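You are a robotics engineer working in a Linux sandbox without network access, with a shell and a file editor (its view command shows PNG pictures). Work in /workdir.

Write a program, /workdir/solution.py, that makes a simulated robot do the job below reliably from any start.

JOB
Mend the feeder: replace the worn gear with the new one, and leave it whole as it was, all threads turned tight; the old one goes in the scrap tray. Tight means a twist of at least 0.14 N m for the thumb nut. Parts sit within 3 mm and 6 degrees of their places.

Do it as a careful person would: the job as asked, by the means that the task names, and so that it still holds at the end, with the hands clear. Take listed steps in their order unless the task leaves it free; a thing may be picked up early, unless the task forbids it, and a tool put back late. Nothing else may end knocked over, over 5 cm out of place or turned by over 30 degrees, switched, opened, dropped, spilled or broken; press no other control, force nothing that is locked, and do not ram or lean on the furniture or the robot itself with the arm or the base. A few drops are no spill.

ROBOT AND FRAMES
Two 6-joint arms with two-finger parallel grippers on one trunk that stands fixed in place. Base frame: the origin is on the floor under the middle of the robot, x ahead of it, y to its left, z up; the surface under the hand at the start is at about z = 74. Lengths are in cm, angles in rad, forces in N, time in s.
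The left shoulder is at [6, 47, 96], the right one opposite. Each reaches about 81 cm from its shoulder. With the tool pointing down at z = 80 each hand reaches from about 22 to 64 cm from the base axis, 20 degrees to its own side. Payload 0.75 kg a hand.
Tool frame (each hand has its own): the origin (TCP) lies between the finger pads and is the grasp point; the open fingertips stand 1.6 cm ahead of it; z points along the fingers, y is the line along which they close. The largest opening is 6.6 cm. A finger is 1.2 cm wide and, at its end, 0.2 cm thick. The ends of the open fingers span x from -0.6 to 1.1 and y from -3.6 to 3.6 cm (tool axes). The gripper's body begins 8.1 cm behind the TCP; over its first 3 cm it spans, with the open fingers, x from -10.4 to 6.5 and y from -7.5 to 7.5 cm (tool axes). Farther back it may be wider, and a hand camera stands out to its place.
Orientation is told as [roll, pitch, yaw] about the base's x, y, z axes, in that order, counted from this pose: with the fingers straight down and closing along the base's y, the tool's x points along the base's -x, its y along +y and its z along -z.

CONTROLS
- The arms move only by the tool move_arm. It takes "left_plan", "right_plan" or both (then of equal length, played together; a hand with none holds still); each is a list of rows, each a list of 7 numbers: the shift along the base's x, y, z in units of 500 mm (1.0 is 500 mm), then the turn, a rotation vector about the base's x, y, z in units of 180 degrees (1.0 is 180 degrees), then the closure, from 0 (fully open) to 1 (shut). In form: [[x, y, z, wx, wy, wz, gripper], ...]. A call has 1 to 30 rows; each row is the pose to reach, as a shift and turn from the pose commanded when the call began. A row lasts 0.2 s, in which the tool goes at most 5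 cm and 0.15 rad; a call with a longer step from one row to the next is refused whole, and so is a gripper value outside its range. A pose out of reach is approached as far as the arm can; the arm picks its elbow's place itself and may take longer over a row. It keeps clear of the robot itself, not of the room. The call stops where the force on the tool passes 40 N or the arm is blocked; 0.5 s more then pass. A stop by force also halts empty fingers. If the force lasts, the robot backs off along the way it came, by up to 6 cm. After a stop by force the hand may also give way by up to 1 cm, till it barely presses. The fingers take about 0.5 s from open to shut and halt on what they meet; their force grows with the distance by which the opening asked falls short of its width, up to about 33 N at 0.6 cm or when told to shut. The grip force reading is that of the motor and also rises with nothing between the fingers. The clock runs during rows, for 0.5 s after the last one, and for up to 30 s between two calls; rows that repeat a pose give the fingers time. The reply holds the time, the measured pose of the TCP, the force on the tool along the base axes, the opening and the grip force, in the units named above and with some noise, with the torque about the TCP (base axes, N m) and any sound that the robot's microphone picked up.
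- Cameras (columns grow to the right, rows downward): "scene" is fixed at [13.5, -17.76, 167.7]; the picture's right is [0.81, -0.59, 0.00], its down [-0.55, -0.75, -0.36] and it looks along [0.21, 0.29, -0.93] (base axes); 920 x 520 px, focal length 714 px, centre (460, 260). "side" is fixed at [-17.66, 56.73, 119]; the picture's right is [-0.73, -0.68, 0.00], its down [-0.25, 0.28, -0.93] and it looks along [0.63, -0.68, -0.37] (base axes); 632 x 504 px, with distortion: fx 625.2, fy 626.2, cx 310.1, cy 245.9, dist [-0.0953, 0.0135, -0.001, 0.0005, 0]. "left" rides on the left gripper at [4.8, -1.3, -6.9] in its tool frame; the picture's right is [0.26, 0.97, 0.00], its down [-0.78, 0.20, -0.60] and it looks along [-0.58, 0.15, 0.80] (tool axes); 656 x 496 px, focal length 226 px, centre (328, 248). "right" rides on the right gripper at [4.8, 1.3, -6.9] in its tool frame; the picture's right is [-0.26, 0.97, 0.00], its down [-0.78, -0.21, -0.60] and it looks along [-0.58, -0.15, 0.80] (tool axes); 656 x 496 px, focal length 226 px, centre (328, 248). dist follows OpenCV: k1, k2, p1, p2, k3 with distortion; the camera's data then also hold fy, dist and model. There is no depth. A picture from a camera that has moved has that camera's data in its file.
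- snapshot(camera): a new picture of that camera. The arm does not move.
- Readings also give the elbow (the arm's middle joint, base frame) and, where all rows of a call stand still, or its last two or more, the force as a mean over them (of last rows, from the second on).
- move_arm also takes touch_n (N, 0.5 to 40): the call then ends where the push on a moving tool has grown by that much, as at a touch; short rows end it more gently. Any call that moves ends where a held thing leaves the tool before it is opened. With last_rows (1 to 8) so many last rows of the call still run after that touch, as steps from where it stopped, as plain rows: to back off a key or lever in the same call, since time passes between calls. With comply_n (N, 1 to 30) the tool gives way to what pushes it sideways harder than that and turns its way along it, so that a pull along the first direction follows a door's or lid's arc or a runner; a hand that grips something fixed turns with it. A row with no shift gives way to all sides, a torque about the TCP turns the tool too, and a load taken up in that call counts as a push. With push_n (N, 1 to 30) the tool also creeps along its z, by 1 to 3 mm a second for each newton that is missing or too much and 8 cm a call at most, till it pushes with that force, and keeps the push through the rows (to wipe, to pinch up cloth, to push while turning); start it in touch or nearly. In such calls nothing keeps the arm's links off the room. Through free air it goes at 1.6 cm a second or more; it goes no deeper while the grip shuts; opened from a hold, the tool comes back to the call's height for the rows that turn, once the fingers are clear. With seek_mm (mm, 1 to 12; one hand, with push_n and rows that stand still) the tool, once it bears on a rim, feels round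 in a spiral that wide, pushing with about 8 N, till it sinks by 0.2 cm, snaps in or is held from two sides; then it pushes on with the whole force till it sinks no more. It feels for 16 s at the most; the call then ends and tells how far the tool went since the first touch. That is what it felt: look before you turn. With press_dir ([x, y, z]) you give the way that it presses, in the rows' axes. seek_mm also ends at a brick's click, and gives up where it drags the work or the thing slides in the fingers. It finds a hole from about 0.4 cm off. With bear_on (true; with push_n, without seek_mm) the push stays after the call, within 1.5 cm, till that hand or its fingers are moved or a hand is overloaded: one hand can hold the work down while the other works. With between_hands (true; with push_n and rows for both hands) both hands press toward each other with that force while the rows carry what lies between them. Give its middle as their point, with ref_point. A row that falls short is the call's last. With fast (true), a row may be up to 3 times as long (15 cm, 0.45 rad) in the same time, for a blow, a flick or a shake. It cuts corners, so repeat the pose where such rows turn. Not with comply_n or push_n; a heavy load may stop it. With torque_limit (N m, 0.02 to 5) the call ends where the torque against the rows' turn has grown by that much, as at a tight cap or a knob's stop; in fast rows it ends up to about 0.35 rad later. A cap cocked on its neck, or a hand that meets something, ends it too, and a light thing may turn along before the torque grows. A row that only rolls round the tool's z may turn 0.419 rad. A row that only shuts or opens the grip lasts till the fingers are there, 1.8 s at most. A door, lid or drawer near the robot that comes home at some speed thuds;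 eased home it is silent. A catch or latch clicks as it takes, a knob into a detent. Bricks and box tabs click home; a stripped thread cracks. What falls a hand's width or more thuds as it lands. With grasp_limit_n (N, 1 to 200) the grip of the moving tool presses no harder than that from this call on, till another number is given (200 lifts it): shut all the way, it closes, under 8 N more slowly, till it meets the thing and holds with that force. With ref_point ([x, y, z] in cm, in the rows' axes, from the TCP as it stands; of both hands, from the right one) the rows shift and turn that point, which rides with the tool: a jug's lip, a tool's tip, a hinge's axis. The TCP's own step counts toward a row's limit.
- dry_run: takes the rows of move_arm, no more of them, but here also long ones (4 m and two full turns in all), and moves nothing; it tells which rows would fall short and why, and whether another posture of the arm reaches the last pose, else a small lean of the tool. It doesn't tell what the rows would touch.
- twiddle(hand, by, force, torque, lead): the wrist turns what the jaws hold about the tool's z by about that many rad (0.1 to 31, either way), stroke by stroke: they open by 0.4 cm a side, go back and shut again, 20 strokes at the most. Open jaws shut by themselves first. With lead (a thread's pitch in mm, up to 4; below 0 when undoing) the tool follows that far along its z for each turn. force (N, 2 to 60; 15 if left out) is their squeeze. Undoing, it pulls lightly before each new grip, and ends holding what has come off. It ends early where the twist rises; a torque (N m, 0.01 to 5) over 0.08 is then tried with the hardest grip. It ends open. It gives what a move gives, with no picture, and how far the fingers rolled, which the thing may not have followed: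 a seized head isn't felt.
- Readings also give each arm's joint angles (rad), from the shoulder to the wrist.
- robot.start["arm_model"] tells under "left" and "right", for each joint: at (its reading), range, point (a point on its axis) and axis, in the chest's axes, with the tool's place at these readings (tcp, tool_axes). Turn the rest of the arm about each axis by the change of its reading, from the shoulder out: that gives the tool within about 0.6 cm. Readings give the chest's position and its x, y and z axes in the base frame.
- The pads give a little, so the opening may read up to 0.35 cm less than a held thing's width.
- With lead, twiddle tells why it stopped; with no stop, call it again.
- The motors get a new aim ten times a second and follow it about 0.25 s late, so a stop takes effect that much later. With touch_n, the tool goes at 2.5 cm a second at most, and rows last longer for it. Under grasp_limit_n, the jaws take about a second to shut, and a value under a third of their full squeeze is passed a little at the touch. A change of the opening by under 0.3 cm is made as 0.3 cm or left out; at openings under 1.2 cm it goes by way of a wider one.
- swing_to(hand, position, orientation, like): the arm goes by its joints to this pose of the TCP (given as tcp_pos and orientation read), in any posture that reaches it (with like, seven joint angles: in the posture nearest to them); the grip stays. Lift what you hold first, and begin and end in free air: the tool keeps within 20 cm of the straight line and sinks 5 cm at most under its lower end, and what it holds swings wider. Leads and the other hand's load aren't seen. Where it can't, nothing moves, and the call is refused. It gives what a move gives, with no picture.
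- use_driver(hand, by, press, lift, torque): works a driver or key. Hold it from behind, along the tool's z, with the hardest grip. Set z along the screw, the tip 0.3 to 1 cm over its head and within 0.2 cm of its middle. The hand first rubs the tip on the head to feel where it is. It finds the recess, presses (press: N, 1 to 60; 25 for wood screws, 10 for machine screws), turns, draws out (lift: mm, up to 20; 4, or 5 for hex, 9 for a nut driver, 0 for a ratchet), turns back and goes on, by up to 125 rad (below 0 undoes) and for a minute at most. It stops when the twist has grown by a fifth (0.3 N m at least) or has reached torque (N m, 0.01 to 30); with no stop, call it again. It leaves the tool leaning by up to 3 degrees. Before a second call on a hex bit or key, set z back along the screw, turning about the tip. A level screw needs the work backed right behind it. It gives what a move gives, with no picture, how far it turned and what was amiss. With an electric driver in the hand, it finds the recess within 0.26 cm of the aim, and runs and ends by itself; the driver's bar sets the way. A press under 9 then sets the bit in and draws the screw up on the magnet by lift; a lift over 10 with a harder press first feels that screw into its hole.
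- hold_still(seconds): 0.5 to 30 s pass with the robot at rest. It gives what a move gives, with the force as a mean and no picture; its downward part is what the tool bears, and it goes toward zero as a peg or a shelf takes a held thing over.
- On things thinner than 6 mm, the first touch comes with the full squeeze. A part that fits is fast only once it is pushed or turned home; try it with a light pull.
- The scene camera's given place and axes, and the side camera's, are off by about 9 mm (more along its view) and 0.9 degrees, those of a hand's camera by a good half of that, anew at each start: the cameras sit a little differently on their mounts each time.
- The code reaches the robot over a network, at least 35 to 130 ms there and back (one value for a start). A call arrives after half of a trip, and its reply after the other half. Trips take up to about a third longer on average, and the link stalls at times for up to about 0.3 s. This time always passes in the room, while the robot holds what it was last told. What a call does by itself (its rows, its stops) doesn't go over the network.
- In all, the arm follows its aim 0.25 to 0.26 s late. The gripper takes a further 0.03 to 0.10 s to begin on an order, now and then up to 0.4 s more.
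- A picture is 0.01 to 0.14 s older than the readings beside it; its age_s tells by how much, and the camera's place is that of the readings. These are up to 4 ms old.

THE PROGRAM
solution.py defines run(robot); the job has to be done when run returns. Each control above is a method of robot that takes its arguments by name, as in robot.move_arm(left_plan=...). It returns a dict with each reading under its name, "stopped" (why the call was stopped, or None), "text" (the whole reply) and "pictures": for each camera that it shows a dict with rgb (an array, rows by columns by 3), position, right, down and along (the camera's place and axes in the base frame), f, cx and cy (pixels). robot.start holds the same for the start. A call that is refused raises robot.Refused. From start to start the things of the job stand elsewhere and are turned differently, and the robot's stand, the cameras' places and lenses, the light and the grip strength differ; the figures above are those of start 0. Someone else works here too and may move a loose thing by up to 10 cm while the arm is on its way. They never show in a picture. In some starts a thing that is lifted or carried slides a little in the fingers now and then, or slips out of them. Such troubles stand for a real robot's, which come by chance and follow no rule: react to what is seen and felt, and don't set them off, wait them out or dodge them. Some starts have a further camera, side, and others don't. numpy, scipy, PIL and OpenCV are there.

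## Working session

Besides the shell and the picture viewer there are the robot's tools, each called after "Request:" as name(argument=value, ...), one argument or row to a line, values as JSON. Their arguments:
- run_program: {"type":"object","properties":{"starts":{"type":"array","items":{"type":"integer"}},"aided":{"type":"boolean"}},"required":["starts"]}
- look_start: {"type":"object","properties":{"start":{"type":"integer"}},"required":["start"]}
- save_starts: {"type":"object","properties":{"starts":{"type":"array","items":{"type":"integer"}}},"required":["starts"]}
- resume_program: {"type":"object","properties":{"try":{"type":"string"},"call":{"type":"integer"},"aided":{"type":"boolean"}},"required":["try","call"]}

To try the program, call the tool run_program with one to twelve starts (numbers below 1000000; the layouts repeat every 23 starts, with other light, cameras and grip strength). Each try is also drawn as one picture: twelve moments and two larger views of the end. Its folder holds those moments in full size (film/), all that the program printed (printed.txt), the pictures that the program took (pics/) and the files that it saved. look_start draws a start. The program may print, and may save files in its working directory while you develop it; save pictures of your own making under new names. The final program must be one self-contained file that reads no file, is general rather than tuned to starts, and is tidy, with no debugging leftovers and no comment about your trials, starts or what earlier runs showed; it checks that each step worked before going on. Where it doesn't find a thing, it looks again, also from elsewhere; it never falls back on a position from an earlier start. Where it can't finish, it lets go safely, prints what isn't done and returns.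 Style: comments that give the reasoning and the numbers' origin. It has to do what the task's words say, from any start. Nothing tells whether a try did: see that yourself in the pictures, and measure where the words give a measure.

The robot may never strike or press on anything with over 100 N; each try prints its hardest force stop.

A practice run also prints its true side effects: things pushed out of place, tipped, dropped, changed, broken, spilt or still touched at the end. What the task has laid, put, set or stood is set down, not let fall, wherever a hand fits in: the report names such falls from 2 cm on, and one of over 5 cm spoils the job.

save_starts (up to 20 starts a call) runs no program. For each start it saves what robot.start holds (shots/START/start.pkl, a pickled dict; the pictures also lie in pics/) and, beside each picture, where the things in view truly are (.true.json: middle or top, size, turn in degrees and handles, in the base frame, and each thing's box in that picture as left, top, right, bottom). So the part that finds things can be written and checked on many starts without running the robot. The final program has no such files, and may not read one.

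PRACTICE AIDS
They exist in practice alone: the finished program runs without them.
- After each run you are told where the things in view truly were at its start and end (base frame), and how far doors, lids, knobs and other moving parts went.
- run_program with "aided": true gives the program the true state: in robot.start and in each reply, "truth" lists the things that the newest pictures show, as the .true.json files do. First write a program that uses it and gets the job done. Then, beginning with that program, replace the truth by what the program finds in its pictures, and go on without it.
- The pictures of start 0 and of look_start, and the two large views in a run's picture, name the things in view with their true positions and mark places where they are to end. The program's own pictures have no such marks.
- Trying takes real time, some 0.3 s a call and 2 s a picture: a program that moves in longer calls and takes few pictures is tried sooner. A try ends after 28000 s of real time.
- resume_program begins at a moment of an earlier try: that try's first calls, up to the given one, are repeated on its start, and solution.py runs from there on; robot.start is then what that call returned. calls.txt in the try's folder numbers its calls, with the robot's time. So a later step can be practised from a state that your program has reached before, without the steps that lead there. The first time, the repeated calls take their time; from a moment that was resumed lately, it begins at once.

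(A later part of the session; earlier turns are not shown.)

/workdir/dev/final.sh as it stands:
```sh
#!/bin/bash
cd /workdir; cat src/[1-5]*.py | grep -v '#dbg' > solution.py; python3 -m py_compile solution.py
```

```bash
cd /workdir; cat src/30_vision.py src/35_bench.py
```

```text
# ---------------------------------------------------------------- pictures

def ramp(value, zero, one):
    return np.clip((value - zero) / (one - zero), 0, 1)


def tint(rgb):
    """Blueness, greenness and log brightness: shade changes only the last."""
    r, g, b = np.moveaxis(rgb, -1, 0)
    total = r + g + b + 1
    return np.stack([(b - r) / total, (2 * g - r - b) / total, np.log(total)], -1)


class View:
    """A picture, and where its camera is believed to be (axes: right, down, along).

    `slopes` are its colour gradients; `colours` tell from 0 to 1 how much a pixel looks like each
    stuff that has a colour of its own. Each ramp spans the gap between that stuff's colour ratios and
    those of the bench and the other stuffs. Grey and white things are known by their edges alone.
    """

    def __init__(self, picture):
        self.rgb = np.asarray(picture['rgb'], np.float32)
        self.f, self.centre = picture['f'], np.array([picture['cx'], picture['cy']]) - 0.5
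        axes = np.array([picture['right'], picture['down'], picture['along']], float).T
        self.pose = Pose(picture['position'], Rotation.from_matrix(axes).as_matrix())
        self.size = np.array(self.rgb.shape[1::-1])
        self.smooth = cv2.GaussianBlur(self.rgb, (0, 0), 1.0)
        self.slopes = [cv2.Sobel(self.smooth, -1, *way, ksize=1, scale=0.5) for way in ((1, 0), (0, 1))]
        r, g, b = np.moveaxis(self.smooth, -1, 0)
        total = r + g + b + 20
        self.colours = dict(
            yellow=ramp((g - b) / total, 0.03, 0.10) * ramp(g / (r + 1), 0.55, 0.68),
            red=ramp((r - g) / total, 0.08, 0.20) * ramp(g / (r + 1), 0.66, 0.52),
            blue=ramp((b - r) / total, 0.17, 0.28),
            brass=ramp((r - b) / total, 0.05, 0.14) * ramp(g / (r + 1), 0.45, 0.58),
            finger=ramp(self.smooth.max(-1), 85, 50))

    def project(self, points):
        q = self.pose.inv() @ points
        return self.centre + self.f * q[..., :2] / np.maximum(q[..., 2:], 0.5)

    def rays(self, pixels):
        xy = (np.asarray(pixels) - self.centre) / self.f
        return np.concatenate([xy, np.ones_like(xy[..., :1])], -1) @ self.pose.R.T

    def onto_level(self, point, z):
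        """Where the line of sight through a point has this height."""
        ray = point - self.pose.p
        return self.pose.p + ray * (z - self.pose.p[2]) / min(ray[2], -1e-3)

    def inside(self, pixels, margin=5):
        return ((pixels > margin) & (pixels < self.size - 1 - margin)).all(-1)

    def covered(self, bodies):
        """The pixels that these bodies take up, and two more all round."""
        mask = np.zeros(self.rgb.shape[:2], np.uint8)
        for model, pose in bodies:
            for piece in solids(model):
                if piece.points[:, 2].max() > FLOOR or piece.stuff == 'finger':
                    corners = self.project(pose @ piece.points).round().astype(np.int32)
                    cv2.fillConvexPoly(mask, cv2.convexHull(corners), 1)
        return cv2.dilate(mask, np.ones((5, 5))) > 0

    def without(self, bodies):
        """The same view, with the edges and colours of these bodies wiped out."""
        return self.only(~self.covered(bodies))

    def changed_since(self, earlier):
        """The same view with only what has changed. Grain makes up to 7 levels, the arms' shadows some more."""
        gain = np.median(self.smooth / (earlier.smooth + 1), axis=(0, 1))
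        changed = np.linalg.norm(self.smooth - gain * earlier.smooth, axis=2) > 25
        patches = cv2.erode(changed.astype(np.uint8), np.ones((3, 3)))      # thinner ones are edges that have crept
        return self.only(cv2.dilate(patches, np.ones((7, 7))) > 0)

    def only(self, keep):
        view = copy.copy(self)
        view.slopes = [slope * keep[..., None] for slope in self.slopes]
        view.colours = {stuff: colour * keep for stuff, colour in self.colours.items()}
        return view


class Outline:
    """The points of a body's outline that a view shows, with their normals in the picture.

    The outline of a convex piece is the hull of its projected corners. A point counts where
    the piece is the nearest thing just inside the line and other stuff lies just outside it.
    `others` are (model, pose) of whatever may hide the body or stand behind it. A `fine` outline
    has its points 3 px apart, not 5; from close by it shows the nut's lobes, and leaves out its
    flank, which is a mirror.
    """

    def __init__(self, view, model, pose, others=(), fine=True):
        own = solids(model)
        scene = [(piece, pose) for piece in own] + [(piece, at) for other, at in others for piece in solids(other)]
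        stuffs = np.array([piece.stuff for piece, _ in scene] + ['air'])
        scale = view.f / length(pose.p - view.pose.p)
        facing = unit(pose.inv() @ view.pose.p)[2]
        step, close = 3.0 if fine else 5.0, fine and scale > 13 and abs(facing) > 0.5
        found = [self.of_solid(view, piece, pose, step, k) for k, piece in enumerate(own)
                 if piece.sharp and not (close and piece.stuff == 'metal')]
        found += [self.of_ring(view, piece, pose, max(10, int(2 * np.pi * piece.radius * scale / step)), close)
                  for piece in model
                  if isinstance(piece, Ring) and piece.radius * scale > 3 and piece.looks * facing > 0.2]
        owner, points, normals = (np.concatenate(column) for column in zip(*found))
        pixels = view.project(pose @ points)
        rays = view.rays(np.concatenate([pixels + s * normals for s in (-1.6, -0.3, 0.3, 1.6)]))
        depth = np.array([piece.entry(at.inv() @ view.pose.p, rays @ at.R) for piece, at in scene])
        nearest = depth.min(0).reshape(4, -1)
        first = np.where(np.isfinite(nearest), depth.argmin(0).reshape(4, -1), -1)
        edge = ((stuffs[first[0]] == stuffs[owner]) & (first[1] == owner) & (stuffs[first[2]] == stuffs[first[3]])
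                & (stuffs[first[2]] != stuffs[owner]) & (stuffs[first[2]] != 'finger'))
        own_depth = (view.pose.inv() @ (pose @ points))[:, 2]
        ring = (owner < 0) & (first[1] < len(own)) & (nearest.min(0) > own_depth - 0.25)
        keep = np.where(owner < 0, ring, edge) & view.inside(pixels)
        self.points, self.pixels, self.normals = points[keep], pixels[keep], normals[keep]
        self.stuff = np.where(owner < 0, 'ring', stuffs[owner])[keep]

    @staticmethod
    def of_solid(view, solid, pose, step, index):
        corners = view.project(pose @ solid.points)
        a = cv2.convexHull(corners.astype(np.float32), returnPoints=False)[:, 0]
        b = np.roll(a, -1)
        sides = corners[b] - corners[a]
        lengths = np.linalg.norm(sides, axis=1) + 1e-9
        ends = np.r_[0, np.cumsum(lengths)]
        along = np.arange(step / 2, ends[-1], np.clip(step, ends[-1] / 400, ends[-1] / 16))
        k = np.searchsorted(ends, along, side='right') - 1
        share = ((along - ends[k]) / lengths[k])[:, None]
        normals = sides[k][:, ::-1] * [1, -1] / lengths[k, None]
        normals *= np.sign(((corners[a[k]] - corners.mean(0)) * normals).sum(1))[:, None]
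        points = solid.points[a[k]] * (1 - share) + solid.points[b[k]] * share
        return np.full(len(k), index), points, normals

    @staticmethod
    def of_ring(view, ring, pose, count, lobed):
        points = ring.points(4 * count, lobed)
        pixels = view.project(pose @ points)
        tangents = np.roll(pixels, -1, 0) - np.roll(pixels, 1, 0)
        normals = tangents[:, ::-1] * [1, -1] / (np.linalg.norm(tangents, axis=1, keepdims=True) + 1e-9)
        normals *= np.sign(((pixels - pixels.mean(0)) * normals).sum(1))[:, None]
        return np.full(count, -1), points[::4], normals[::4]

    def edges(self, view, reach):
        """The colour step nearest to each point along its normal: offset (px), and whether there is one."""
        s = np.arange(-reach - 1.5, reach + 1.51, 0.5)
        profile = 0
        for aside in (-1, 0, 1):
            at = self.pixels + aside * self.normals[:, ::-1] * [1, -1]
            at = (at[:, None] + s[:, None] * self.normals[:, None]).astype(np.float32)
            profile = profile + cv2.remap(view.rgb, at[..., 0], at[..., 1], cv2.INTER_CUBIC,
                                          borderMode=cv2.BORDER_REPLICATE) / 3
        step, s = np.linalg.norm(profile[:, 3:] - profile[:, :-3], axis=2), s[:-3] + 0.75
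        peak = (step[:, 1:-1] >= step[:, :-2]) & (step[:, 1:-1] > step[:, 2:]) & (step[:, 1:-1] > 12)
        merit = peak * np.minimum(step[:, 1:-1], 60) * np.exp(-0.5 * (s[1:-1] / reach) ** 2)
        i, j = np.arange(len(step)), merit.argmax(1) + 1
        before, here, after = step[i, j - 1], step[i, j], step[i, j + 1]
        return s[j] + 0.25 * (before - after) / np.minimum(before - 2 * here + after, -1e-3), peak.any(1)

    def match(self, view, reach, outward=0.0, strict=0.0):
        """How well the outline fits at each shift of up to `reach` px: colour steps across it, and the stuff's
        own colour inside but not outside. Edges of 14 levels a pixel count in full; if `strict`, those that
        cross the outline count against it, so that a busy surface scores no more than a plain one."""
        def around(image, pixel):
            return cv2.getRectSubPix(image, (2 * reach + 1,) * 2, tuple(pixel))

        def strength(slopes, way):
            slope = cv2.addWeighted(slopes[0], way[0], slopes[1], way[1], 0)
            return np.sqrt(np.einsum('ijk,ijk->ij', slope, slope)) / 14

        score = np.zeros((2 * reach + 1,) * 2)
        for pixel, normal, stuff in zip(self.pixels + outward * self.normals, self.normals, self.stuff):
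            slopes = [around(slope, pixel) for slope in view.slopes]
            step = strength(slopes, normal)
            if strict:
                along = strength(slopes, normal[::-1] * [1, -1])
                step = (step - strict * along) / np.maximum(np.hypot(step, along), 1)
            step = np.minimum(step, 1)
            if stuff in view.colours:
                colour = view.colours[stuff]
                step = 0.4 * step + 0.6 * (around(colour, pixel - 2.2 * normal) - around(colour, pixel + 2.2 * normal))
            score += step
        return score / max(len(self.pixels), 8)


def search(view, model, poses, others, reach, strict=0.0):
    """The best of these poses when each may slide across the view by `reach` px, and its score."""
    best = (-1.0, poses[0])
    for pose in poses:
        score = Outline(view, model, pose, others, fine=False).match(view, reach, strict=strict)
        v, u = np.unravel_index(score.argmax(), score.shape)
        if score[v, u] > best[0]:
            middle = pose @ middle_of(model)
            ray = view.rays(view.project(middle) + [u - reach, v - reach])
            swing = Pose(R=turn_onto(middle - view.pose.p, ray))
            best = (score[v, u], Pose(view.pose.p) @ swing @ Pose(-view.pose.p) @ pose)
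    return best[1], best[0]


class Fit:
    """A body's pose, drawn onto the edges in a view by robust least squares.

    `expected` and `spread` (a twist's standard deviations, or their covariance) hold what the
    picture leaves open. `share` is the part of the outline that found an edge within a pixel,
    `weight` what the picture tells about the twist (an inverse covariance).
    """

    def __init__(self, view, model, start, expected, spread, others=(), reaches=(4, 3, 2, 1.5)):
        spread = np.asarray(spread, float)
        prior = np.linalg.inv(spread if spread.ndim == 2 else np.diag(spread ** 2))
        self.pose, self.share, self.count, self.weight = start, 0.0, 0, np.zeros((6, 6))
        for reach in reaches:
            outline = Outline(view, model, self.pose, others)
            if len(outline.points) < 8:
                self.share = 0.0
                return
            offsets, there = outline.edges(view, reach)
            edges = outline.pixels + offsets[:, None] * outline.normals

            def misses(pose):
                return ((view.project(pose @ outline.points) - edges) * outline.normals).sum(1)

            for _ in range(4):
                miss = misses(self.pose)
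                slope = np.array([misses(self.pose.plus(e)) - miss for e in 1e-4 * np.eye(6)]).T / 1e-4
                # Neighbouring points err alike, so each counts as good to one pixel only.
                weights = there / (1 + (miss / (0.4 * reach)) ** 2)
                self.weight = slope.T @ (weights[:, None] * slope)
                pull = slope.T @ (weights * miss) + prior @ self.pose.minus(expected)
                self.pose = self.pose.plus(-np.linalg.solve(self.weight + prior, pull))
            good = there & (np.abs(misses(self.pose)) < 1.0)
            self.share, self.count = good.mean(), int(good.sum())


THERE = 1.0     # the merit of a part that is there is 1.1 or more; bare bench, dish or feeder give up to 0.95


def fit_part(view, name, starts, expected, spread, others):
    """The best fit of a part from these starts. Lobes are tried at three turns within their pitch.

    Its `merit`, 2 at best, adds to the share how clearly the edges run along the outline.
    """
    lobed = name == 'nut' or name == 'wheel' and expected.tilt > 1
    spins = [upright([0, 0, 0], angle * DEG) for angle in ((0, -10, 10) if lobed else (0,))]
    fit = max((Fit(view, MODEL[name], start @ spin, expected @ spin, spread, others)
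               for start in starts for spin in spins), key=attrgetter('share'))
    outline = Outline(view, MODEL[name], fit.pose, others)
    fit.merit, fit.size = fit.share + outline.match(view, 0, strict=1).max(), len(outline.points)
    return fit


def make_out(view, name, expected, others, reach):
    """How a loose thing lies, near its expected place: its pose, and the merit of that.

    Of the ways in which it can lie, the one wins that is farthest beyond chance, which a short
    outline is less easily. In a near tie it is taken to lie as expected. A leaning nut must win
    clearly: an upright one's face looks like that of one that leans as far to the view's other side.
    """
    model, middle, tries = MODEL[name], middle_of(MODEL[name]), []
    ground = Pose([*(expected @ middle)[:2], lowest(name, expected)])
    for tilt in (0, *FALLEN.get(name, ())):
        lying = 0 < tilt < 180
        spins = range(0, 360, 20) if lying else (0,) if name in FALLEN else range(-12, 13, 6)
        rests = [ground @ resting(name, tilt * DEG, expected.yaw + spin * DEG) for spin in spins]
        found = [(*search(view, model, [rest], others, reach, strict=1), rest) for rest in rests]
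        for start, _, rest in sorted(found, key=itemgetter(1))[-4:]:
            rest = rest.shifted((start @ middle - rest @ middle) * [1, 1, 0])
            fit = fit_part(view, name, [start], rest, [2, 2, 0.1] + [0.1 if lying else 0.01] * 2 + [0.2], others)
            heading = np.arctan2(*fit.pose.R[1::-1, 2]) if lying else expected.yaw if name in FALLEN else fit.pose.yaw
            rest = resting(name, tilt * DEG, heading)
            bias = 0.5 if abs(tilt * DEG - expected.tilt) < 0.3 else -1.5 if 0 < tilt < 90 else 0
            evidence = np.sqrt(fit.size) * (fit.merit - 0.9) + bias
            tries.append((evidence, rest.shifted(fit.pose @ middle - rest @ middle), fit.merit))
            LOG('   way', name, tilt, heading / DEG, 0, fit.share, fit.size, fit.merit - fit.share, 0, 0, fit.pose @ middle, fit.pose.tilt / DEG)  #dbg
    return max(tries, key=itemgetter(0))[1:]


def scan(view, bench, model, rests, others):
    """Every place on the bench where a body may be lying in one of these poses, as (merit, pose).

    The bench is gone over in tiles small enough for the outline to stay alike. The merit is the
    outline's match, less half the match 5 px farther out, which is high only amid clutter.
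    """
    wiped, middle, found = view.without(others), middle_of(model), []
    step = max(int((view.pose.p[2] - BENCH) / 8 / Bench.CELL), 1)
    for tile in Bench.GRID[::step, ::step][bench.outside[::step, ::step] < 0.7 * step * Bench.CELL]:
        if not view.inside(view.project(tile)):
            continue
        reach = int(0.6 * step * Bench.CELL * view.f / length(tile - view.pose.p)) + 2
        pose, score = search(wiped, model, [Pose(tile) @ rest for rest in rests], (), reach)
        rest = min(rests, key=lambda rest: length(pose.minus(rest)[3:]))
        pose = rest.shifted(view.onto_level(pose @ middle, BENCH + (rest @ middle)[2]) - rest @ middle)
        if score > 0.4 and bench.top[bench.cell(pose.p)]:
            pose = Fit(view, model, pose, pose, [1, 1, 0.02, 0.005, 0.005, 0.2], others).pose
            outline = Outline(view, model, pose, others)
            merit = outline.match(wiped, 1).max() - 0.5 * max(outline.match(wiped, 0, outward=5).max(), 0)
            found.append((merit, pose))
    return found


class Bench:
    """The bench top as one view shows it, laid out in square cells.

    `bare` is where the bench's own colour shows. `top` also takes in whatever is narrower than
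    16 cm, so the things of the job lie within it, and the leaflet with its drawings does not.
    """

    CELL = 0.25
    GRID = np.stack(np.meshgrid(np.arange(10, 80, CELL), np.arange(-50, 50, CELL), [BENCH], indexing='ij'), -1)[:, :, 0]

    def __init__(self, view):
        pixels = view.project(self.GRID).astype(np.float32)
        flat = cv2.remap(view.smooth, pixels[..., 0], pixels[..., 1], cv2.INTER_LINEAR)
        # The hands' common working area is mostly bare. The bench's tint varies by 0.015 across it,
        # and is 0.04 or more from that of grey and white things.
        working = (np.abs(self.GRID[..., :2] - [40, 5]) < [10, 20]).all(-1) & view.inside(pixels)
        self.colour = np.median(tint(flat[working]), axis=0)
        bare = (np.abs(tint(flat) - self.colour) < [0.03, 0.025, 0.45]).all(-1).astype(np.uint8)
        pieces = cv2.connectedComponents(cv2.morphologyEx(bare, cv2.MORPH_OPEN, self.disc(1)))[1]
        self.bare = pieces == np.bincount(pieces[working])[1:].argmax() + 1
        rim = len(self.disc(16))
        top = cv2.morphologyEx(np.pad(self.bare, rim).astype(np.uint8), cv2.MORPH_CLOSE, self.disc(16))
        self.top = top[rim:-rim, rim:-rim] > 0
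        self.room, self.inland, self.outside = (distance_transform_edt(np.pad(mask, 1))[1:-1, 1:-1] * self.CELL
                                                for mask in (self.bare, self.top, ~self.top))

    def disc(self, diameter):
        return cv2.getStructuringElement(cv2.MORPH_ELLIPSE, (int(diameter / self.CELL) | 1,) * 2)

    def cell(self, points):
        index = np.round((np.asarray(points)[..., :2] - self.GRID[0, 0, :2]) / self.CELL).astype(int)
        return tuple(np.clip(index, 0, np.array(self.top.shape) - 1).T)

    def gap(self, points):
        """How far points keep from what borders the top. That is taken to rise at 50 degrees, as the leaflet does."""
        out = self.outside[self.cell(points)] - self.inland[self.cell(points)]
        return ((points[:, 2] - BENCH) * np.cos(50 * DEG) - out * np.sin(50 * DEG)).min()
```

```bash
cd /workdir; dev/final.sh; awk 'length>120' solution.py; grep -n "dbg\|LOG\|KEEP\|TRUTH\|STATE\|open(" solution.py; wc -l solution.py; cp solution.py dev/final_042.py; rm -rf src_042; cp -r src src_042; python3 -m pyflakes solution.py 2>/dev/null
```

```text
1752 solution.py
```

Request:
run_program(
  starts=[2013,2014,2015,2016,2017,2018,2019,2020,2021,2022,2023,2025],
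)

```text
start 2013: the program ran to its end; ended at 676 s after 648 calls; force stops 0; side effects: none; picture: runs/042_start2013/film.png
truly, at the start (base frame, cm): new gear middle [50.1, 26.4, 75.4], turned -118.0 degrees; feeder cover middle [46.0, 10.0, 81.6], turned -90.0 degrees; thumb nut middle [46.0, 6.7, 82.7], turned -90.0 degrees; feed wheel middle [46.0, 10.0, 83.2], turned -90.0 degrees; worn gear middle [46.0, 10.0, 80.0], turned -90.0 degrees; scrap tray top [33.3, 13.0, 74.4], turned 141.0 degrees; scrap tray middle [33.3, 13.0, 75.1], turned 141.0 degrees; blue fuse middle [42.5, 40.2, 75.8], turned -90.0 degrees; terminal block middle [48.0, 40.2, 75.8], turned -90.0 degrees; red fuse middle [42.5, 45.8, 75.8], turned -90.0 degrees; terminal block middle [48.0, 45.8, 75.8], turned -90.0 degrees; module stand middle [48.0, 43.0, 74.7], turned -90.0 degrees; memory card middle [53.5, 43.0, 76.2], turned -90.0 degrees; spares dish middle [50.1, 26.4, 74.6], turned -118.0 degrees
truly, at the end (base frame, cm): new gear middle [46.0, 10.0, 80.0], turned -118.0 degrees; feeder cover middle [46.1, 10.0, 81.6], turned -90.0 degrees; thumb nut middle [46.0, 6.7, 82.7], turned 164.0 degrees; feed wheel middle [46.0, 10.0, 83.2], turned -76.0 degrees; worn gear middle [33.2, 13.0, 75.4], turned -84.0 degrees; scrap tray top [33.3, 12.9, 74.4], turned 141.0 degrees; red fuse middle [42.5, 45.8, 75.8], turned -90.0 degrees; blue fuse middle [42.5, 40.2, 75.8], turned -90.0 degrees; terminal block middle [48.0, 45.8, 75.8], turned -90.0 degrees; terminal block middle [48.0, 40.2, 75.8], turned -90.0 degrees; module stand middle [48.0, 43.0, 74.7], turned -90.0 degrees; fan bridge middle [32.0, 64.0, 74.7], turned -87.0 degrees; memory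 card middle [53.5, 43.0, 76.2], turned -90.0 degrees; printer controller middle [48.5, 64.0, 76.5], turned -90.0 degrees; spares dish middle [50.1, 26.4, 74.6], turned -118.0 degrees; scrap tray middle [33.3, 12.9, 75.1], turned 141.0 degrees
Trying again: the thumb nut slipped out of the fingers.

start 2014: the program ran to its end; ended at 701 s after 683 calls; force stops 0; side effects: none; picture: runs/042_start2014/film.png
truly, at the start (base frame, cm): new gear middle [28.9, 1.9, 75.4], turned -96.0 degrees; feeder cover middle [41.0, -5.0, 81.6], turned -90.0 degrees; thumb nut middle [41.0, -8.3, 82.7], turned -90.0 degrees; feed wheel middle [41.0, -5.0, 83.2], turned -90.0 degrees; worn gear middle [41.0, -5.0, 80.0], turned -90.0 degrees; scrap tray top [41.9, 7.6, 74.4], turned -66.0 degrees; scrap tray middle [41.9, 7.6, 75.1], turned -66.0 degrees; blue fuse middle [37.5, 25.2, 75.8], turned -90.0 degrees; spares dish middle [28.9, 1.9, 74.6], turned -96.0 degrees; terminal block middle [43.0, 25.2, 75.8], turned -90.0 degrees; red fuse middle [37.5, 30.8, 75.8], turned -90.0 degrees; module stand middle [43.0, 28.0, 74.7], turned -90.0 degrees; memory card middle [48.5, 28.0, 76.2], turned -90.0 degrees; feeder leaflet middle [65.1, -8.6, 87.3], turned -90.0 degrees; fan bridge middle [27.0, 49.0, 74.7], turned -87.0 degrees
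truly, at the end (base frame, cm): new gear middle [41.0, -5.0, 80.0], turned -97.0 degrees; feeder cover middle [41.0, -4.9, 81.6], turned -90.0 degrees; thumb nut middle [41.0, -8.3, 82.7], turned 92.0 degrees; feed wheel middle [41.0, -5.0, 83.2], turned -91.0 degrees; worn gear middle [41.9, 7.7, 75.4], turned -90.0 degrees; scrap tray top [41.9, 7.6, 74.4], turned -66.0 degrees; blue fuse middle [37.5, 25.2, 75.8], turned -90.0 degrees; module stand middle [43.0, 28.0, 74.7], turned -90.0 degrees; terminal block middle [43.0, 25.2, 75.8], turned -90.0 degrees; memory card middle [48.5, 28.0, 76.2], turned -90.0 degrees

start 2015: the program ran to its end; ended at 743 s after 690 calls; force stops 0; side effects: none; picture: runs/042_start2015/film.png
truly, at the start (base frame, cm): new gear middle [27.8, 19.8, 75.4], turned -103.0 degrees; feeder cover middle [36.0, 10.0, 81.6], turned -90.0 degrees; thumb nut middle [36.0, 6.7, 82.7], turned -90.0 degrees; feed wheel middle [36.0, 10.0, 83.2], turned -90.0 degrees; worn gear middle [36.0, 10.0, 80.0], turned -90.0 degrees; scrap tray top [37.1, -6.3, 74.4], turned -55.0 degrees; scrap tray middle [37.1, -6.3, 75.1], turned -55.0 degrees; feeder leaflet middle [59.0, 15.4, 87.3], turned -87.0 degrees; spares dish middle [27.8, 19.8, 74.6], turned -103.0 degrees; blue fuse middle [32.5, 40.2, 75.8], turned -90.0 degrees; terminal block middle [38.0, 40.2, 75.8], turned -90.0 degrees; red fuse middle [32.5, 45.8, 75.8], turned -90.0 degrees; memory card middle [43.5, 43.0, 76.2], turned -90.0 degrees; module stand middle [38.0, 43.0, 74.7], turned -90.0 degrees; terminal block middle [38.0, 45.8, 75.8], turned -90.0 degrees
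truly, at the end (base frame, cm): new gear middle [36.0, 10.0, 80.0], turned -104.0 degrees; feeder cover middle [36.0, 10.0, 81.6], turned -90.0 degrees; thumb nut middle [36.0, 6.7, 82.7], turned 179.0 degrees; feed wheel middle [36.0, 10.0, 83.2], turned -90.0 degrees; worn gear middle [36.5, -5.2, 75.4], turned -59.0 degrees; scrap tray top [37.1, -6.3, 74.4], turned -55.0 degrees; red fuse middle [32.5, 45.8, 75.8], turned -90.0 degrees; blue fuse middle [32.5, 40.2, 75.8], turned -90.0 degrees; terminal block middle [38.0, 45.8, 75.8], turned -90.0 degrees; terminal block middle [38.0, 40.2, 75.8], turned -90.0 degrees; module stand middle [38.0, 43.0, 74.7], turned -90.0 degrees; memory card middle [43.5, 43.0, 76.2], turned -90.0 degrees; fan bridge middle [22.0, 64.0, 74.7], turned -87.0 degrees; printer controller middle [38.5, 64.0, 76.5], turned -90.0 degrees; spares dish middle [27.6, 19.8, 74.6], turned -103.0 degrees; controller leaflet middle [62.4, 64.0, 87.3], turned -90.0 degrees
Trying again: the thumb nut has given way when tried.

start 2016: the program ran to its end; ended at 645 s after 640 calls; force stops 0; side effects: none; picture: runs/042_start2016/film.png
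truly, at the start (base frame, cm): new gear middle [28.1, 27.2, 75.4], turned -78.0 degrees; feeder cover middle [41.0, 15.0, 81.6], turned -90.0 degrees; thumb nut middle [41.0, 11.7, 82.7], turned -90.0 degrees; feed wheel middle [41.0, 15.0, 83.2], turned -90.0 degrees; worn gear middle [41.0, 15.0, 80.0], turned -90.0 degrees; scrap tray top [36.5, -1.5, 74.4], turned -64.0 degrees; terminal block middle [43.0, 45.2, 75.8], turned -90.0 degrees; blue fuse middle [37.5, 45.2, 75.8], turned -90.0 degrees; memory card middle [48.5, 48.0, 76.2], turned -90.0 degrees; terminal block middle [43.0, 50.8, 75.8], turned -90.0 degrees; red fuse middle [37.5, 50.8, 75.8], turned -90.0 degrees; module stand middle [43.0, 48.0, 74.7], turned -90.0 degrees; spares dish middle [28.1, 27.2, 74.6], turned -78.0 degrees; scrap tray middle [36.5, -1.5, 75.1], turned -64.0 degrees; feeder leaflet middle [63.6, 17.1, 87.3], turned -82.0 degrees; printer controller middle [43.5, 69.0, 76.5], turned -90.0 degrees
truly, at the end (base frame, cm): new gear middle [41.0, 15.0, 80.0], turned -77.0 degrees; feeder cover middle [41.0, 15.0, 81.6], turned -90.0 degrees; thumb nut middle [41.0, 11.7, 82.7], turned 168.0 degrees; feed wheel middle [41.0, 15.0, 83.2], turned -89.0 degrees; worn gear middle [36.3, -1.3, 75.4], turned -90.0 degrees; scrap tray top [36.5, -1.5, 74.4], turned -64.0 degrees; blue fuse middle [37.5, 45.2, 75.8], turned -90.0 degrees; terminal block middle [43.0, 45.2, 75.8], turned -90.0 degrees; terminal block middle [43.0, 50.8, 75.8], turned -90.0 degrees; module stand middle [43.0, 48.0, 74.7], turned -90.0 degrees; memory card middle [48.5, 48.0, 76.2], turned -90.0 degrees; spares dish middle [28.1, 27.2, 74.6], turned -78.0 degrees; printer controller middle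 [43.5, 69.0, 76.5], turned -90.0 degrees

start 2017: the program ran to its end; ended at 774 s after 715 calls; force stops 0; side effects: none; picture: runs/042_start2017/film.png
truly, at the start (base frame, cm): new gear middle [41.0, 13.2, 75.4], turned -97.0 degrees; feeder cover middle [46.0, -5.0, 81.6], turned -90.0 degrees; thumb nut middle [46.0, -8.3, 82.7], turned -90.0 degrees; feed wheel middle [46.0, -5.0, 83.2], turned -90.0 degrees; worn gear middle [46.0, -5.0, 80.0], turned -90.0 degrees; scrap tray top [36.5, -4.7, 74.4], turned -72.0 degrees; spares dish middle [41.0, 13.2, 74.6], turned -97.0 degrees; blue fuse middle [42.5, 25.2, 75.8], turned -90.0 degrees; scrap tray middle [36.5, -4.7, 75.1], turned -72.0 degrees; terminal block middle [48.0, 25.2, 75.8], turned -90.0 degrees; red fuse middle [42.5, 30.8, 75.8], turned -90.0 degrees; module stand middle [48.0, 28.0, 74.7], turned -90.0 degrees; terminal block middle [48.0, 30.8, 75.8], turned -90.0 degrees; memory card middle [53.5, 28.0, 76.2], turned -90.0 degrees; feeder leaflet middle [67.7, -7.6, 87.3], turned -76.0 degrees
truly, at the end (base frame, cm): new gear middle [46.0, -5.0, 80.0], turned -104.0 degrees; feeder cover middle [46.0, -5.0, 81.6], turned -90.0 degrees; thumb nut middle [46.0, -8.3, 82.7], turned 89.0 degrees; feed wheel middle [46.0, -5.0, 83.2], turned -91.0 degrees; worn gear middle [36.3, -4.5, 75.4], turned -151.0 degrees; scrap tray top [36.5, -4.7, 74.4], turned -72.0 degrees; red fuse middle [42.5, 30.8, 75.8], turned -90.0 degrees; blue fuse middle [42.5, 25.2, 75.8], turned -90.0 degrees; terminal block middle [48.0, 30.8, 75.8], turned -90.0 degrees; module stand middle [48.0, 28.0, 74.7], turned -90.0 degrees; terminal block middle [48.0, 25.2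, 75.8], turned -90.0 degrees; memory card middle [53.5, 28.0, 76.2], turned -90.0 degrees; spares dish middle [41.0, 13.3, 74.6], turned -97.0 degrees

start 2018: the program ran to its end; ended at 750 s after 702 calls; force stops 0; side effects: none; picture: runs/042_start2018/film.png
truly, at the start (base frame, cm): new gear middle [32.7, 19.2, 75.4], turned -60.0 degrees; feeder cover middle [41.0, 10.0, 81.6], turned -90.0 degrees; thumb nut middle [41.0, 6.7, 82.7], turned -90.0 degrees; feed wheel middle [41.0, 10.0, 83.2], turned -90.0 degrees; worn gear middle [41.0, 10.0, 80.0], turned -90.0 degrees; scrap tray top [45.5, -1.1, 74.4], turned -65.0 degrees; terminal block middle [43.0, 40.2, 75.8], turned -90.0 degrees; scrap tray middle [45.5, -1.1, 75.1], turned -65.0 degrees; blue fuse middle [37.5, 40.2, 75.8], turned -90.0 degrees; memory card middle [48.5, 43.0, 76.2], turned -90.0 degrees; terminal block middle [43.0, 45.8, 75.8], turned -90.0 degrees; red fuse middle [37.5, 45.8, 75.8], turned -90.0 degrees; module stand middle [43.0, 43.0, 74.7], turned -90.0 degrees; spares dish middle [32.7, 19.2, 74.6], turned -60.0 degrees; feeder leaflet middle [66.4, 12.4, 87.3], turned -90.0 degrees; printer controller middle [43.5, 64.0, 76.5], turned -90.0 degrees
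truly, at the end (base frame, cm): new gear middle [41.0, 10.0, 80.0], turned -60.0 degrees; feeder cover middle [41.0, 10.0, 81.6], turned -90.0 degrees; thumb nut middle [41.0, 6.7, 82.7], turned 179.0 degrees; feed wheel middle [41.0, 10.0, 83.2], turned -89.0 degrees; worn gear middle [44.8, -0.2, 75.4], turned 105.0 degrees; scrap tray top [45.6, -1.1, 74.4], turned -65.0 degrees; red fuse middle [37.5, 45.8, 75.8], turned -90.0 degrees; blue fuse middle [37.5, 40.2, 75.8], turned -90.0 degrees; terminal block middle [43.0, 45.8, 75.8], turned -90.0 degrees; terminal block middle [43.0, 40.2, 75.8], turned -90.0 degrees; module stand middle [43.0, 43.0, 74.7], turned -90.0 degrees; fan bridge middle [27.0, 64.0, 74.7], turned -87.0 degrees; memory card middle [48.5, 43.0, 76.2], turned -90.0 degrees; printer controller middle [43.5, 64.0, 76.5], turned -90.0 degrees; spares dish middle [32.7, 19.2, 74.6], turned -60.0 degrees; stepper driver middle [38.5, 81.6, 75.7], turned -86.0 degrees
Trying again: the thumb nut has given way when tried.

start 2019: the program ran to its end; ended at 816 s after 713 calls; force stops 0; side effects: none; picture: runs/042_start2019/film.png
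truly, at the start (base frame, cm): new gear middle [44.9, 24.4, 75.4], turned -72.0 degrees; feeder cover middle [46.0, 10.0, 81.6], turned -90.0 degrees; thumb nut middle [46.0, 6.7, 82.7], turned -90.0 degrees; feed wheel middle [46.0, 10.0, 83.2], turned -90.0 degrees; worn gear middle [46.0, 10.0, 80.0], turned -90.0 degrees; scrap tray top [49.6, -5.3, 74.4], turned -122.0 degrees; spares dish middle [44.9, 24.4, 74.6], turned -72.0 degrees; scrap tray middle [49.6, -5.3, 75.1], turned -122.0 degrees; blue fuse middle [42.5, 40.2, 75.8], turned -90.0 degrees; terminal block middle [48.0, 40.2, 75.8], turned -90.0 degrees; red fuse middle [42.5, 45.8, 75.8], turned -90.0 degrees; module stand middle [48.0, 43.0, 74.7], turned -90.0 degrees; terminal block middle [48.0, 45.8, 75.8], turned -90.0 degrees; memory card middle [53.5, 43.0, 76.2], turned -90.0 degrees; feeder leaflet middle [70.7, 17.4, 87.3], turned -87.0 degrees
truly, at the end (base frame, cm): new gear middle [46.0, 10.0, 80.0], turned -72.0 degrees; feeder cover middle [46.0, 10.0, 81.6], turned -90.0 degrees; thumb nut middle [46.0, 6.7, 82.7], turned 169.0 degrees; feed wheel middle [46.0, 10.0, 83.2], turned -88.0 degrees; worn gear middle [48.6, -6.1, 75.4], turned -105.0 degrees; scrap tray top [49.7, -5.2, 74.4], turned -122.0 degrees; red fuse middle [42.5, 45.8, 75.8], turned -90.0 degrees; blue fuse middle [42.5, 40.2, 75.8], turned -90.0 degrees; terminal block middle [48.0, 45.8, 75.8], turned -90.0 degrees; terminal block middle [48.0, 40.2, 75.8], turned -90.0 degrees; module stand middle [48.0, 43.0, 74.7], turned -90.0 degrees; memory card middle [53.5, 43.0, 76.2], turned -90.0 degrees; spares dish middle [44.9, 24.4, 74.6], turned -72.0 degrees; printer controller middle [48.5, 64.0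, 76.5], turned -90.0 degrees

start 2020: the program ran to its end; ended at 778 s after 700 calls; force stops 0; side effects: none; picture: runs/042_start2020/film.png
truly, at the start (base frame, cm): new gear middle [35.1, 22.7, 75.4], turned -53.0 degrees; feeder cover middle [46.0, 10.0, 81.6], turned -90.0 degrees; thumb nut middle [46.0, 6.7, 82.7], turned -90.0 degrees; feed wheel middle [46.0, 10.0, 83.2], turned -90.0 degrees; worn gear middle [46.0, 10.0, 80.0], turned -90.0 degrees; scrap tray top [33.5, 7.7, 74.4], turned 58.0 degrees; scrap tray middle [33.5, 7.7, 75.1], turned 58.0 degrees; spares dish middle [35.1, 22.7, 74.6], turned -53.0 degrees; blue fuse middle [42.5, 40.2, 75.8], turned -90.0 degrees; terminal block middle [48.0, 40.2, 75.8], turned -90.0 degrees; feeder leaflet middle [64.0, 9.2, 87.3], turned -92.0 degrees; red fuse middle [42.5, 45.8, 75.8], turned -90.0 degrees; module stand middle [48.0, 43.0, 74.7], turned -90.0 degrees; terminal block middle [48.0, 45.8, 75.8], turned -90.0 degrees; memory card middle [53.5, 43.0, 76.2], turned -90.0 degrees
truly, at the end (base frame, cm): new gear middle [46.0, 10.0, 80.0], turned -53.0 degrees; feeder cover middle [46.1, 10.0, 81.6], turned -90.0 degrees; thumb nut middle [46.0, 6.7, 82.7], turned 138.0 degrees; feed wheel middle [46.0, 10.0, 83.2], turned -89.0 degrees; worn gear middle [33.5, 7.9, 75.4], turned -90.0 degrees; scrap tray top [33.5, 7.7, 74.4], turned 58.0 degrees; red fuse middle [42.5, 45.8, 75.8], turned -90.0 degrees; blue fuse middle [42.5, 40.2, 75.8], turned -90.0 degrees; terminal block middle [48.0, 45.8, 75.8], turned -90.0 degrees; terminal block middle [48.0, 40.2, 75.8], turned -90.0 degrees; module stand middle [48.0, 43.0, 74.7], turned -90.0 degrees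; fan bridge middle [32.0, 64.0, 74.7], turned -87.0 degrees; spares dish middle [35.1, 22.7, 74.6], turned -53.0 degrees; memory card middle [53.5, 43.0, 76.2], turned -90.0 degrees; printer controller middle [48.5, 64.0, 76.5], turned -90.0 degrees; scrap tray middle [33.5, 7.7, 75.1], turned 58.0 degrees
Trying again: the thumb nut is not where it was.

start 2021: the program ran to its end; ended at 719 s after 706 calls; force stops 0; side effects: none; picture: runs/042_start2021/film.png
truly, at the start (base frame, cm): new gear middle [35.3, 14.2, 75.4], turned -120.0 degrees; feeder cover middle [46.0, 10.0, 81.6], turned -90.0 degrees; thumb nut middle [46.0, 6.7, 82.7], turned -90.0 degrees; feed wheel middle [46.0, 10.0, 83.2], turned -90.0 degrees; worn gear middle [46.0, 10.0, 80.0], turned -90.0 degrees; scrap tray top [51.8, -1.9, 74.4], turned -93.0 degrees; scrap tray middle [51.8, -1.9, 75.1], turned -93.0 degrees; spares dish middle [35.3, 14.2, 74.6], turned -120.0 degrees; blue fuse middle [42.5, 40.2, 75.8], turned -90.0 degrees; feeder leaflet middle [68.6, 2.8, 87.3], turned -91.0 degrees; terminal block middle [48.0, 40.2, 75.8], turned -90.0 degrees; red fuse middle [42.5, 45.8, 75.8], turned -90.0 degrees; terminal block middle [48.0, 45.8, 75.8], turned -90.0 degrees; module stand middle [48.0, 43.0, 74.7], turned -90.0 degrees; memory card middle [53.5, 43.0, 76.2], turned -90.0 degrees
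truly, at the end (base frame, cm): new gear middle [46.0, 10.0, 80.0], turned -120.0 degrees; feeder cover middle [46.0, 10.0, 81.6], turned -90.0 degrees; thumb nut middle [46.0, 6.7, 82.7], turned -173.0 degrees; feed wheel middle [46.0, 10.0, 83.2], turned -90.0 degrees; worn gear middle [50.9, -2.6, 75.4], turned -101.0 degrees; scrap tray top [51.9, -1.8, 74.4], turned -93.0 degrees; red fuse middle [42.5, 45.8, 75.8], turned -90.0 degrees; blue fuse middle [42.5, 40.2, 75.8], turned -90.0 degrees; fan bridge middle [32.0, 64.0, 74.7], turned -87.0 degrees; terminal block middle [48.0, 45.8, 75.8], turned -90.0 degrees; terminal block middle [48.0, 40.2, 75.8], turned -90.0 degrees; module stand middle [48.0, 43.0, 74.7], turned -90.0 degrees; memory card middle [53.5, 43.0, 76.2], turned -90.0 degrees; printer controller middle [48.5, 64.0, 76.5], turned -90.0 degrees; spares dish middle [35.3, 14.2, 74.6], turned -120.0 degrees

start 2022: the program ran to its end; ended at 684 s after 657 calls; force stops 0; side effects: none; picture: runs/042_start2022/film.png
truly, at the start (base frame, cm): new gear middle [45.1, 16.6, 75.4], turned -121.0 degrees; feeder cover middle [46.0, 5.0, 81.6], turned -90.0 degrees; thumb nut middle [46.0, 1.7, 82.7], turned -90.0 degrees; feed wheel middle [46.0, 5.0, 83.2], turned -90.0 degrees; worn gear middle [46.0, 5.0, 80.0], turned -90.0 degrees; scrap tray top [32.7, -4.5, 74.4], turned -102.0 degrees; scrap tray middle [32.7, -4.5, 75.1], turned -102.0 degrees; spares dish middle [45.1, 16.6, 74.6], turned -121.0 degrees; feeder leaflet middle [67.9, -0.1, 87.3], turned -95.0 degrees; blue fuse middle [42.5, 35.2, 75.8], turned -90.0 degrees; terminal block middle [48.0, 35.2, 75.8], turned -90.0 degrees; red fuse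 middle [42.5, 40.8, 75.8], turned -90.0 degrees; terminal block middle [48.0, 40.8, 75.8], turned -90.0 degrees; module stand middle [48.0, 38.0, 74.7], turned -90.0 degrees
truly, at the end (base frame, cm): new gear middle [46.0, 5.0, 80.0], turned -122.0 degrees; feeder cover middle [45.9, 5.0, 81.6], turned -90.0 degrees; thumb nut middle [46.0, 1.7, 82.7], turned -143.0 degrees; feed wheel middle [46.0, 5.0, 83.2], turned -76.0 degrees; worn gear middle [33.1, -4.5, 75.4], turned -81.0 degrees; scrap tray top [32.7, -4.5, 74.4], turned -102.0 degrees; red fuse middle [42.5, 40.8, 75.8], turned -90.0 degrees; fan bridge middle [32.0, 59.0, 74.7], turned -87.0 degrees; blue fuse middle [42.5, 35.2, 75.8], turned -90.0 degrees; terminal block middle [48.0, 40.8, 75.8], turned -90.0 degrees; terminal block middle [48.0, 35.2, 75.8], turned -90.0 degrees; module stand middle [48.0, 38.0, 74.7], turned -90.0 degrees; memory card middle [53.5, 38.0, 76.2], turned -90.0 degrees; printer controller middle [48.5, 59.0, 76.5], turned -90.0 degrees; spares dish middle [45.0, 16.6, 74.6], turned -121.0 degrees

start 2023: the program ran to its end; ended at 717 s after 691 calls; force stops 0; side effects: none; picture: runs/042_start2023/film.png
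truly, at the start (base frame, cm): new gear middle [33.4, 16.1, 75.4], turned -73.0 degrees; feeder cover middle [46.0, 10.0, 81.6], turned -90.0 degrees; thumb nut middle [46.0, 6.7, 82.7], turned -90.0 degrees; feed wheel middle [46.0, 10.0, 83.2], turned -90.0 degrees; worn gear middle [46.0, 10.0, 80.0], turned -90.0 degrees; scrap tray top [50.2, -1.9, 74.4], turned 55.0 degrees; blue fuse middle [42.5, 40.2, 75.8], turned -90.0 degrees; terminal block middle [48.0, 40.2, 75.8], turned -90.0 degrees; memory card middle [53.5, 43.0, 76.2], turned -90.0 degrees; red fuse middle [42.5, 45.8, 75.8], turned -90.0 degrees; terminal block middle [48.0, 45.8, 75.8], turned -90.0 degrees; module stand middle [48.0, 43.0, 74.7], turned -90.0 degrees; scrap tray middle [50.2, -1.9, 75.1], turned 55.0 degrees; spares dish middle [33.4, 16.1, 74.6], turned -73.0 degrees; feeder leaflet middle [71.4, 14.5, 87.3], turned -89.0 degrees; printer controller middle [48.5, 64.0, 76.5], turned -90.0 degrees
truly, at the end (base frame, cm): new gear middle [46.0, 10.0, 80.0], turned -74.0 degrees; feeder cover middle [46.0, 10.0, 81.6], turned -91.0 degrees; thumb nut middle [46.0, 6.7, 82.7], turned -178.0 degrees; feed wheel middle [46.0, 10.0, 83.2], turned -89.0 degrees; worn gear middle [49.5, -2.7, 75.4], turned -103.0 degrees; scrap tray top [50.2, -1.9, 74.4], turned 55.0 degrees; red fuse middle [42.5, 45.8, 75.8], turned -90.0 degrees; blue fuse middle [42.5, 40.2, 75.8], turned -90.0 degrees; terminal block middle [48.0, 45.8, 75.8], turned -90.0 degrees; terminal block middle [48.0, 40.2, 75.8], turned -90.0 degrees; fan bridge middle [32.0, 64.0, 74.7], turned -87.0 degrees; module stand middle [48.0, 43.0, 74.7], turned -90.0 degrees; memory card middle [53.5, 43.0, 76.2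], turned -90.0 degrees; printer controller middle [48.5, 64.0, 76.5], turned -90.0 degrees; spares dish middle [33.4, 16.1, 74.6], turned -73.0 degrees

start 2025: the program ran to its end; ended at 703 s after 652 calls; force stops 0; side effects: none; picture: runs/042_start2025/film.png
truly, at the start (base frame, cm): new gear middle [54.4, 24.4, 75.4], turned -99.0 degrees; feeder cover middle [51.0, 10.0, 81.6], turned -90.0 degrees; thumb nut middle [51.0, 6.7, 82.7], turned -90.0 degrees; feed wheel middle [51.0, 10.0, 83.2], turned -90.0 degrees; worn gear middle [51.0, 10.0, 80.0], turned -90.0 degrees; scrap tray top [39.7, 18.2, 74.4], turned 70.0 degrees; scrap tray middle [39.7, 18.2, 75.1], turned 70.0 degrees; blue fuse middle [47.5, 40.2, 75.8], turned -90.0 degrees; spares dish middle [54.4, 24.4, 74.6], turned -99.0 degrees; terminal block middle [53.0, 40.2, 75.8], turned -90.0 degrees; red fuse middle [47.5, 45.8, 75.8], turned -90.0 degrees; module stand middle [53.0, 43.0, 74.7], turned -90.0 degrees; terminal block middle [53.0, 45.8, 75.8], turned -90.0 degrees; memory card middle [58.5, 43.0, 76.2], turned -90.0 degrees; feeder leaflet middle [72.9, 7.3, 87.3], turned -87.0 degrees
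truly, at the end (base frame, cm): new gear middle [51.0, 10.0, 80.0], turned -99.0 degrees; feeder cover middle [51.0, 10.0, 81.6], turned -90.0 degrees; thumb nut middle [51.0, 6.7, 82.7], turned -145.0 degrees; feed wheel middle [51.0, 10.0, 83.2], turned -91.0 degrees; worn gear middle [39.6, 18.1, 75.4], turned -91.0 degrees; scrap tray top [39.7, 18.2, 74.4], turned 70.0 degrees; red fuse middle [47.5, 45.8, 75.8], turned -90.0 degrees; blue fuse middle [47.5, 40.2, 75.8], turned -90.0 degrees; fan bridge middle [37.0, 64.0, 74.7], turned -87.0 degrees; terminal block middle [53.0, 45.8, 75.8], turned -90.0 degrees; terminal block middle [53.0, 40.2, 75.8], turned -90.0 degrees; module stand middle [53.0, 43.0, 74.7], turned -90.0 degrees; memory card middle [58.5, 43.0, 76.2], turned -90.0 degrees; scrap tray middle [39.7, 18.2, 75.1], turned 70.0 degrees; printer controller middle [53.5, 64.0, 76.5], turned -90.0 degrees; spares dish middle [54.5, 24.4, 74.6], turned -99.0 degrees
```

```bash
cd /workdir; cmp solution.py dev/final_042.py && echo same; ls runs | tail -13; ls runs/042_start2015; for d in runs/042_start*; do echo "$d: $(cat $d/printed.txt | tr '\n' '|')"; done; tail -5 runs/042_start2015/calls.txt | cut -c1-250
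```

```text
same
041_start1174
042_start2013
042_start2014
042_start2015
042_start2016
042_start2017
042_start2018
042_start2019
042_start2020
042_start2021
042_start2022
042_start2023
042_start2025
calls.txt
film
film.png
pics
printed.txt
solution.py
runs/042_start2013: Trying again: the thumb nut slipped out of the fingers.|
runs/042_start2014: 
runs/042_start2015: Trying again: the thumb nut has given way when tried.|
runs/042_start2016: 
runs/042_start2017: 
runs/042_start2018: Trying again: the thumb nut has given way when tried.|
runs/042_start2019: 
runs/042_start2020: Trying again: the thumb nut is not where it was.|
runs/042_start2021: 
runs/042_start2022: 
runs/042_start2023: 
runs/042_start2025: 
686 737.2 s swing_to
687 738.4 s move_arm
688 742.3 s move_arm
689 743.1 s swing_to
690 743.2 s snapshot
```

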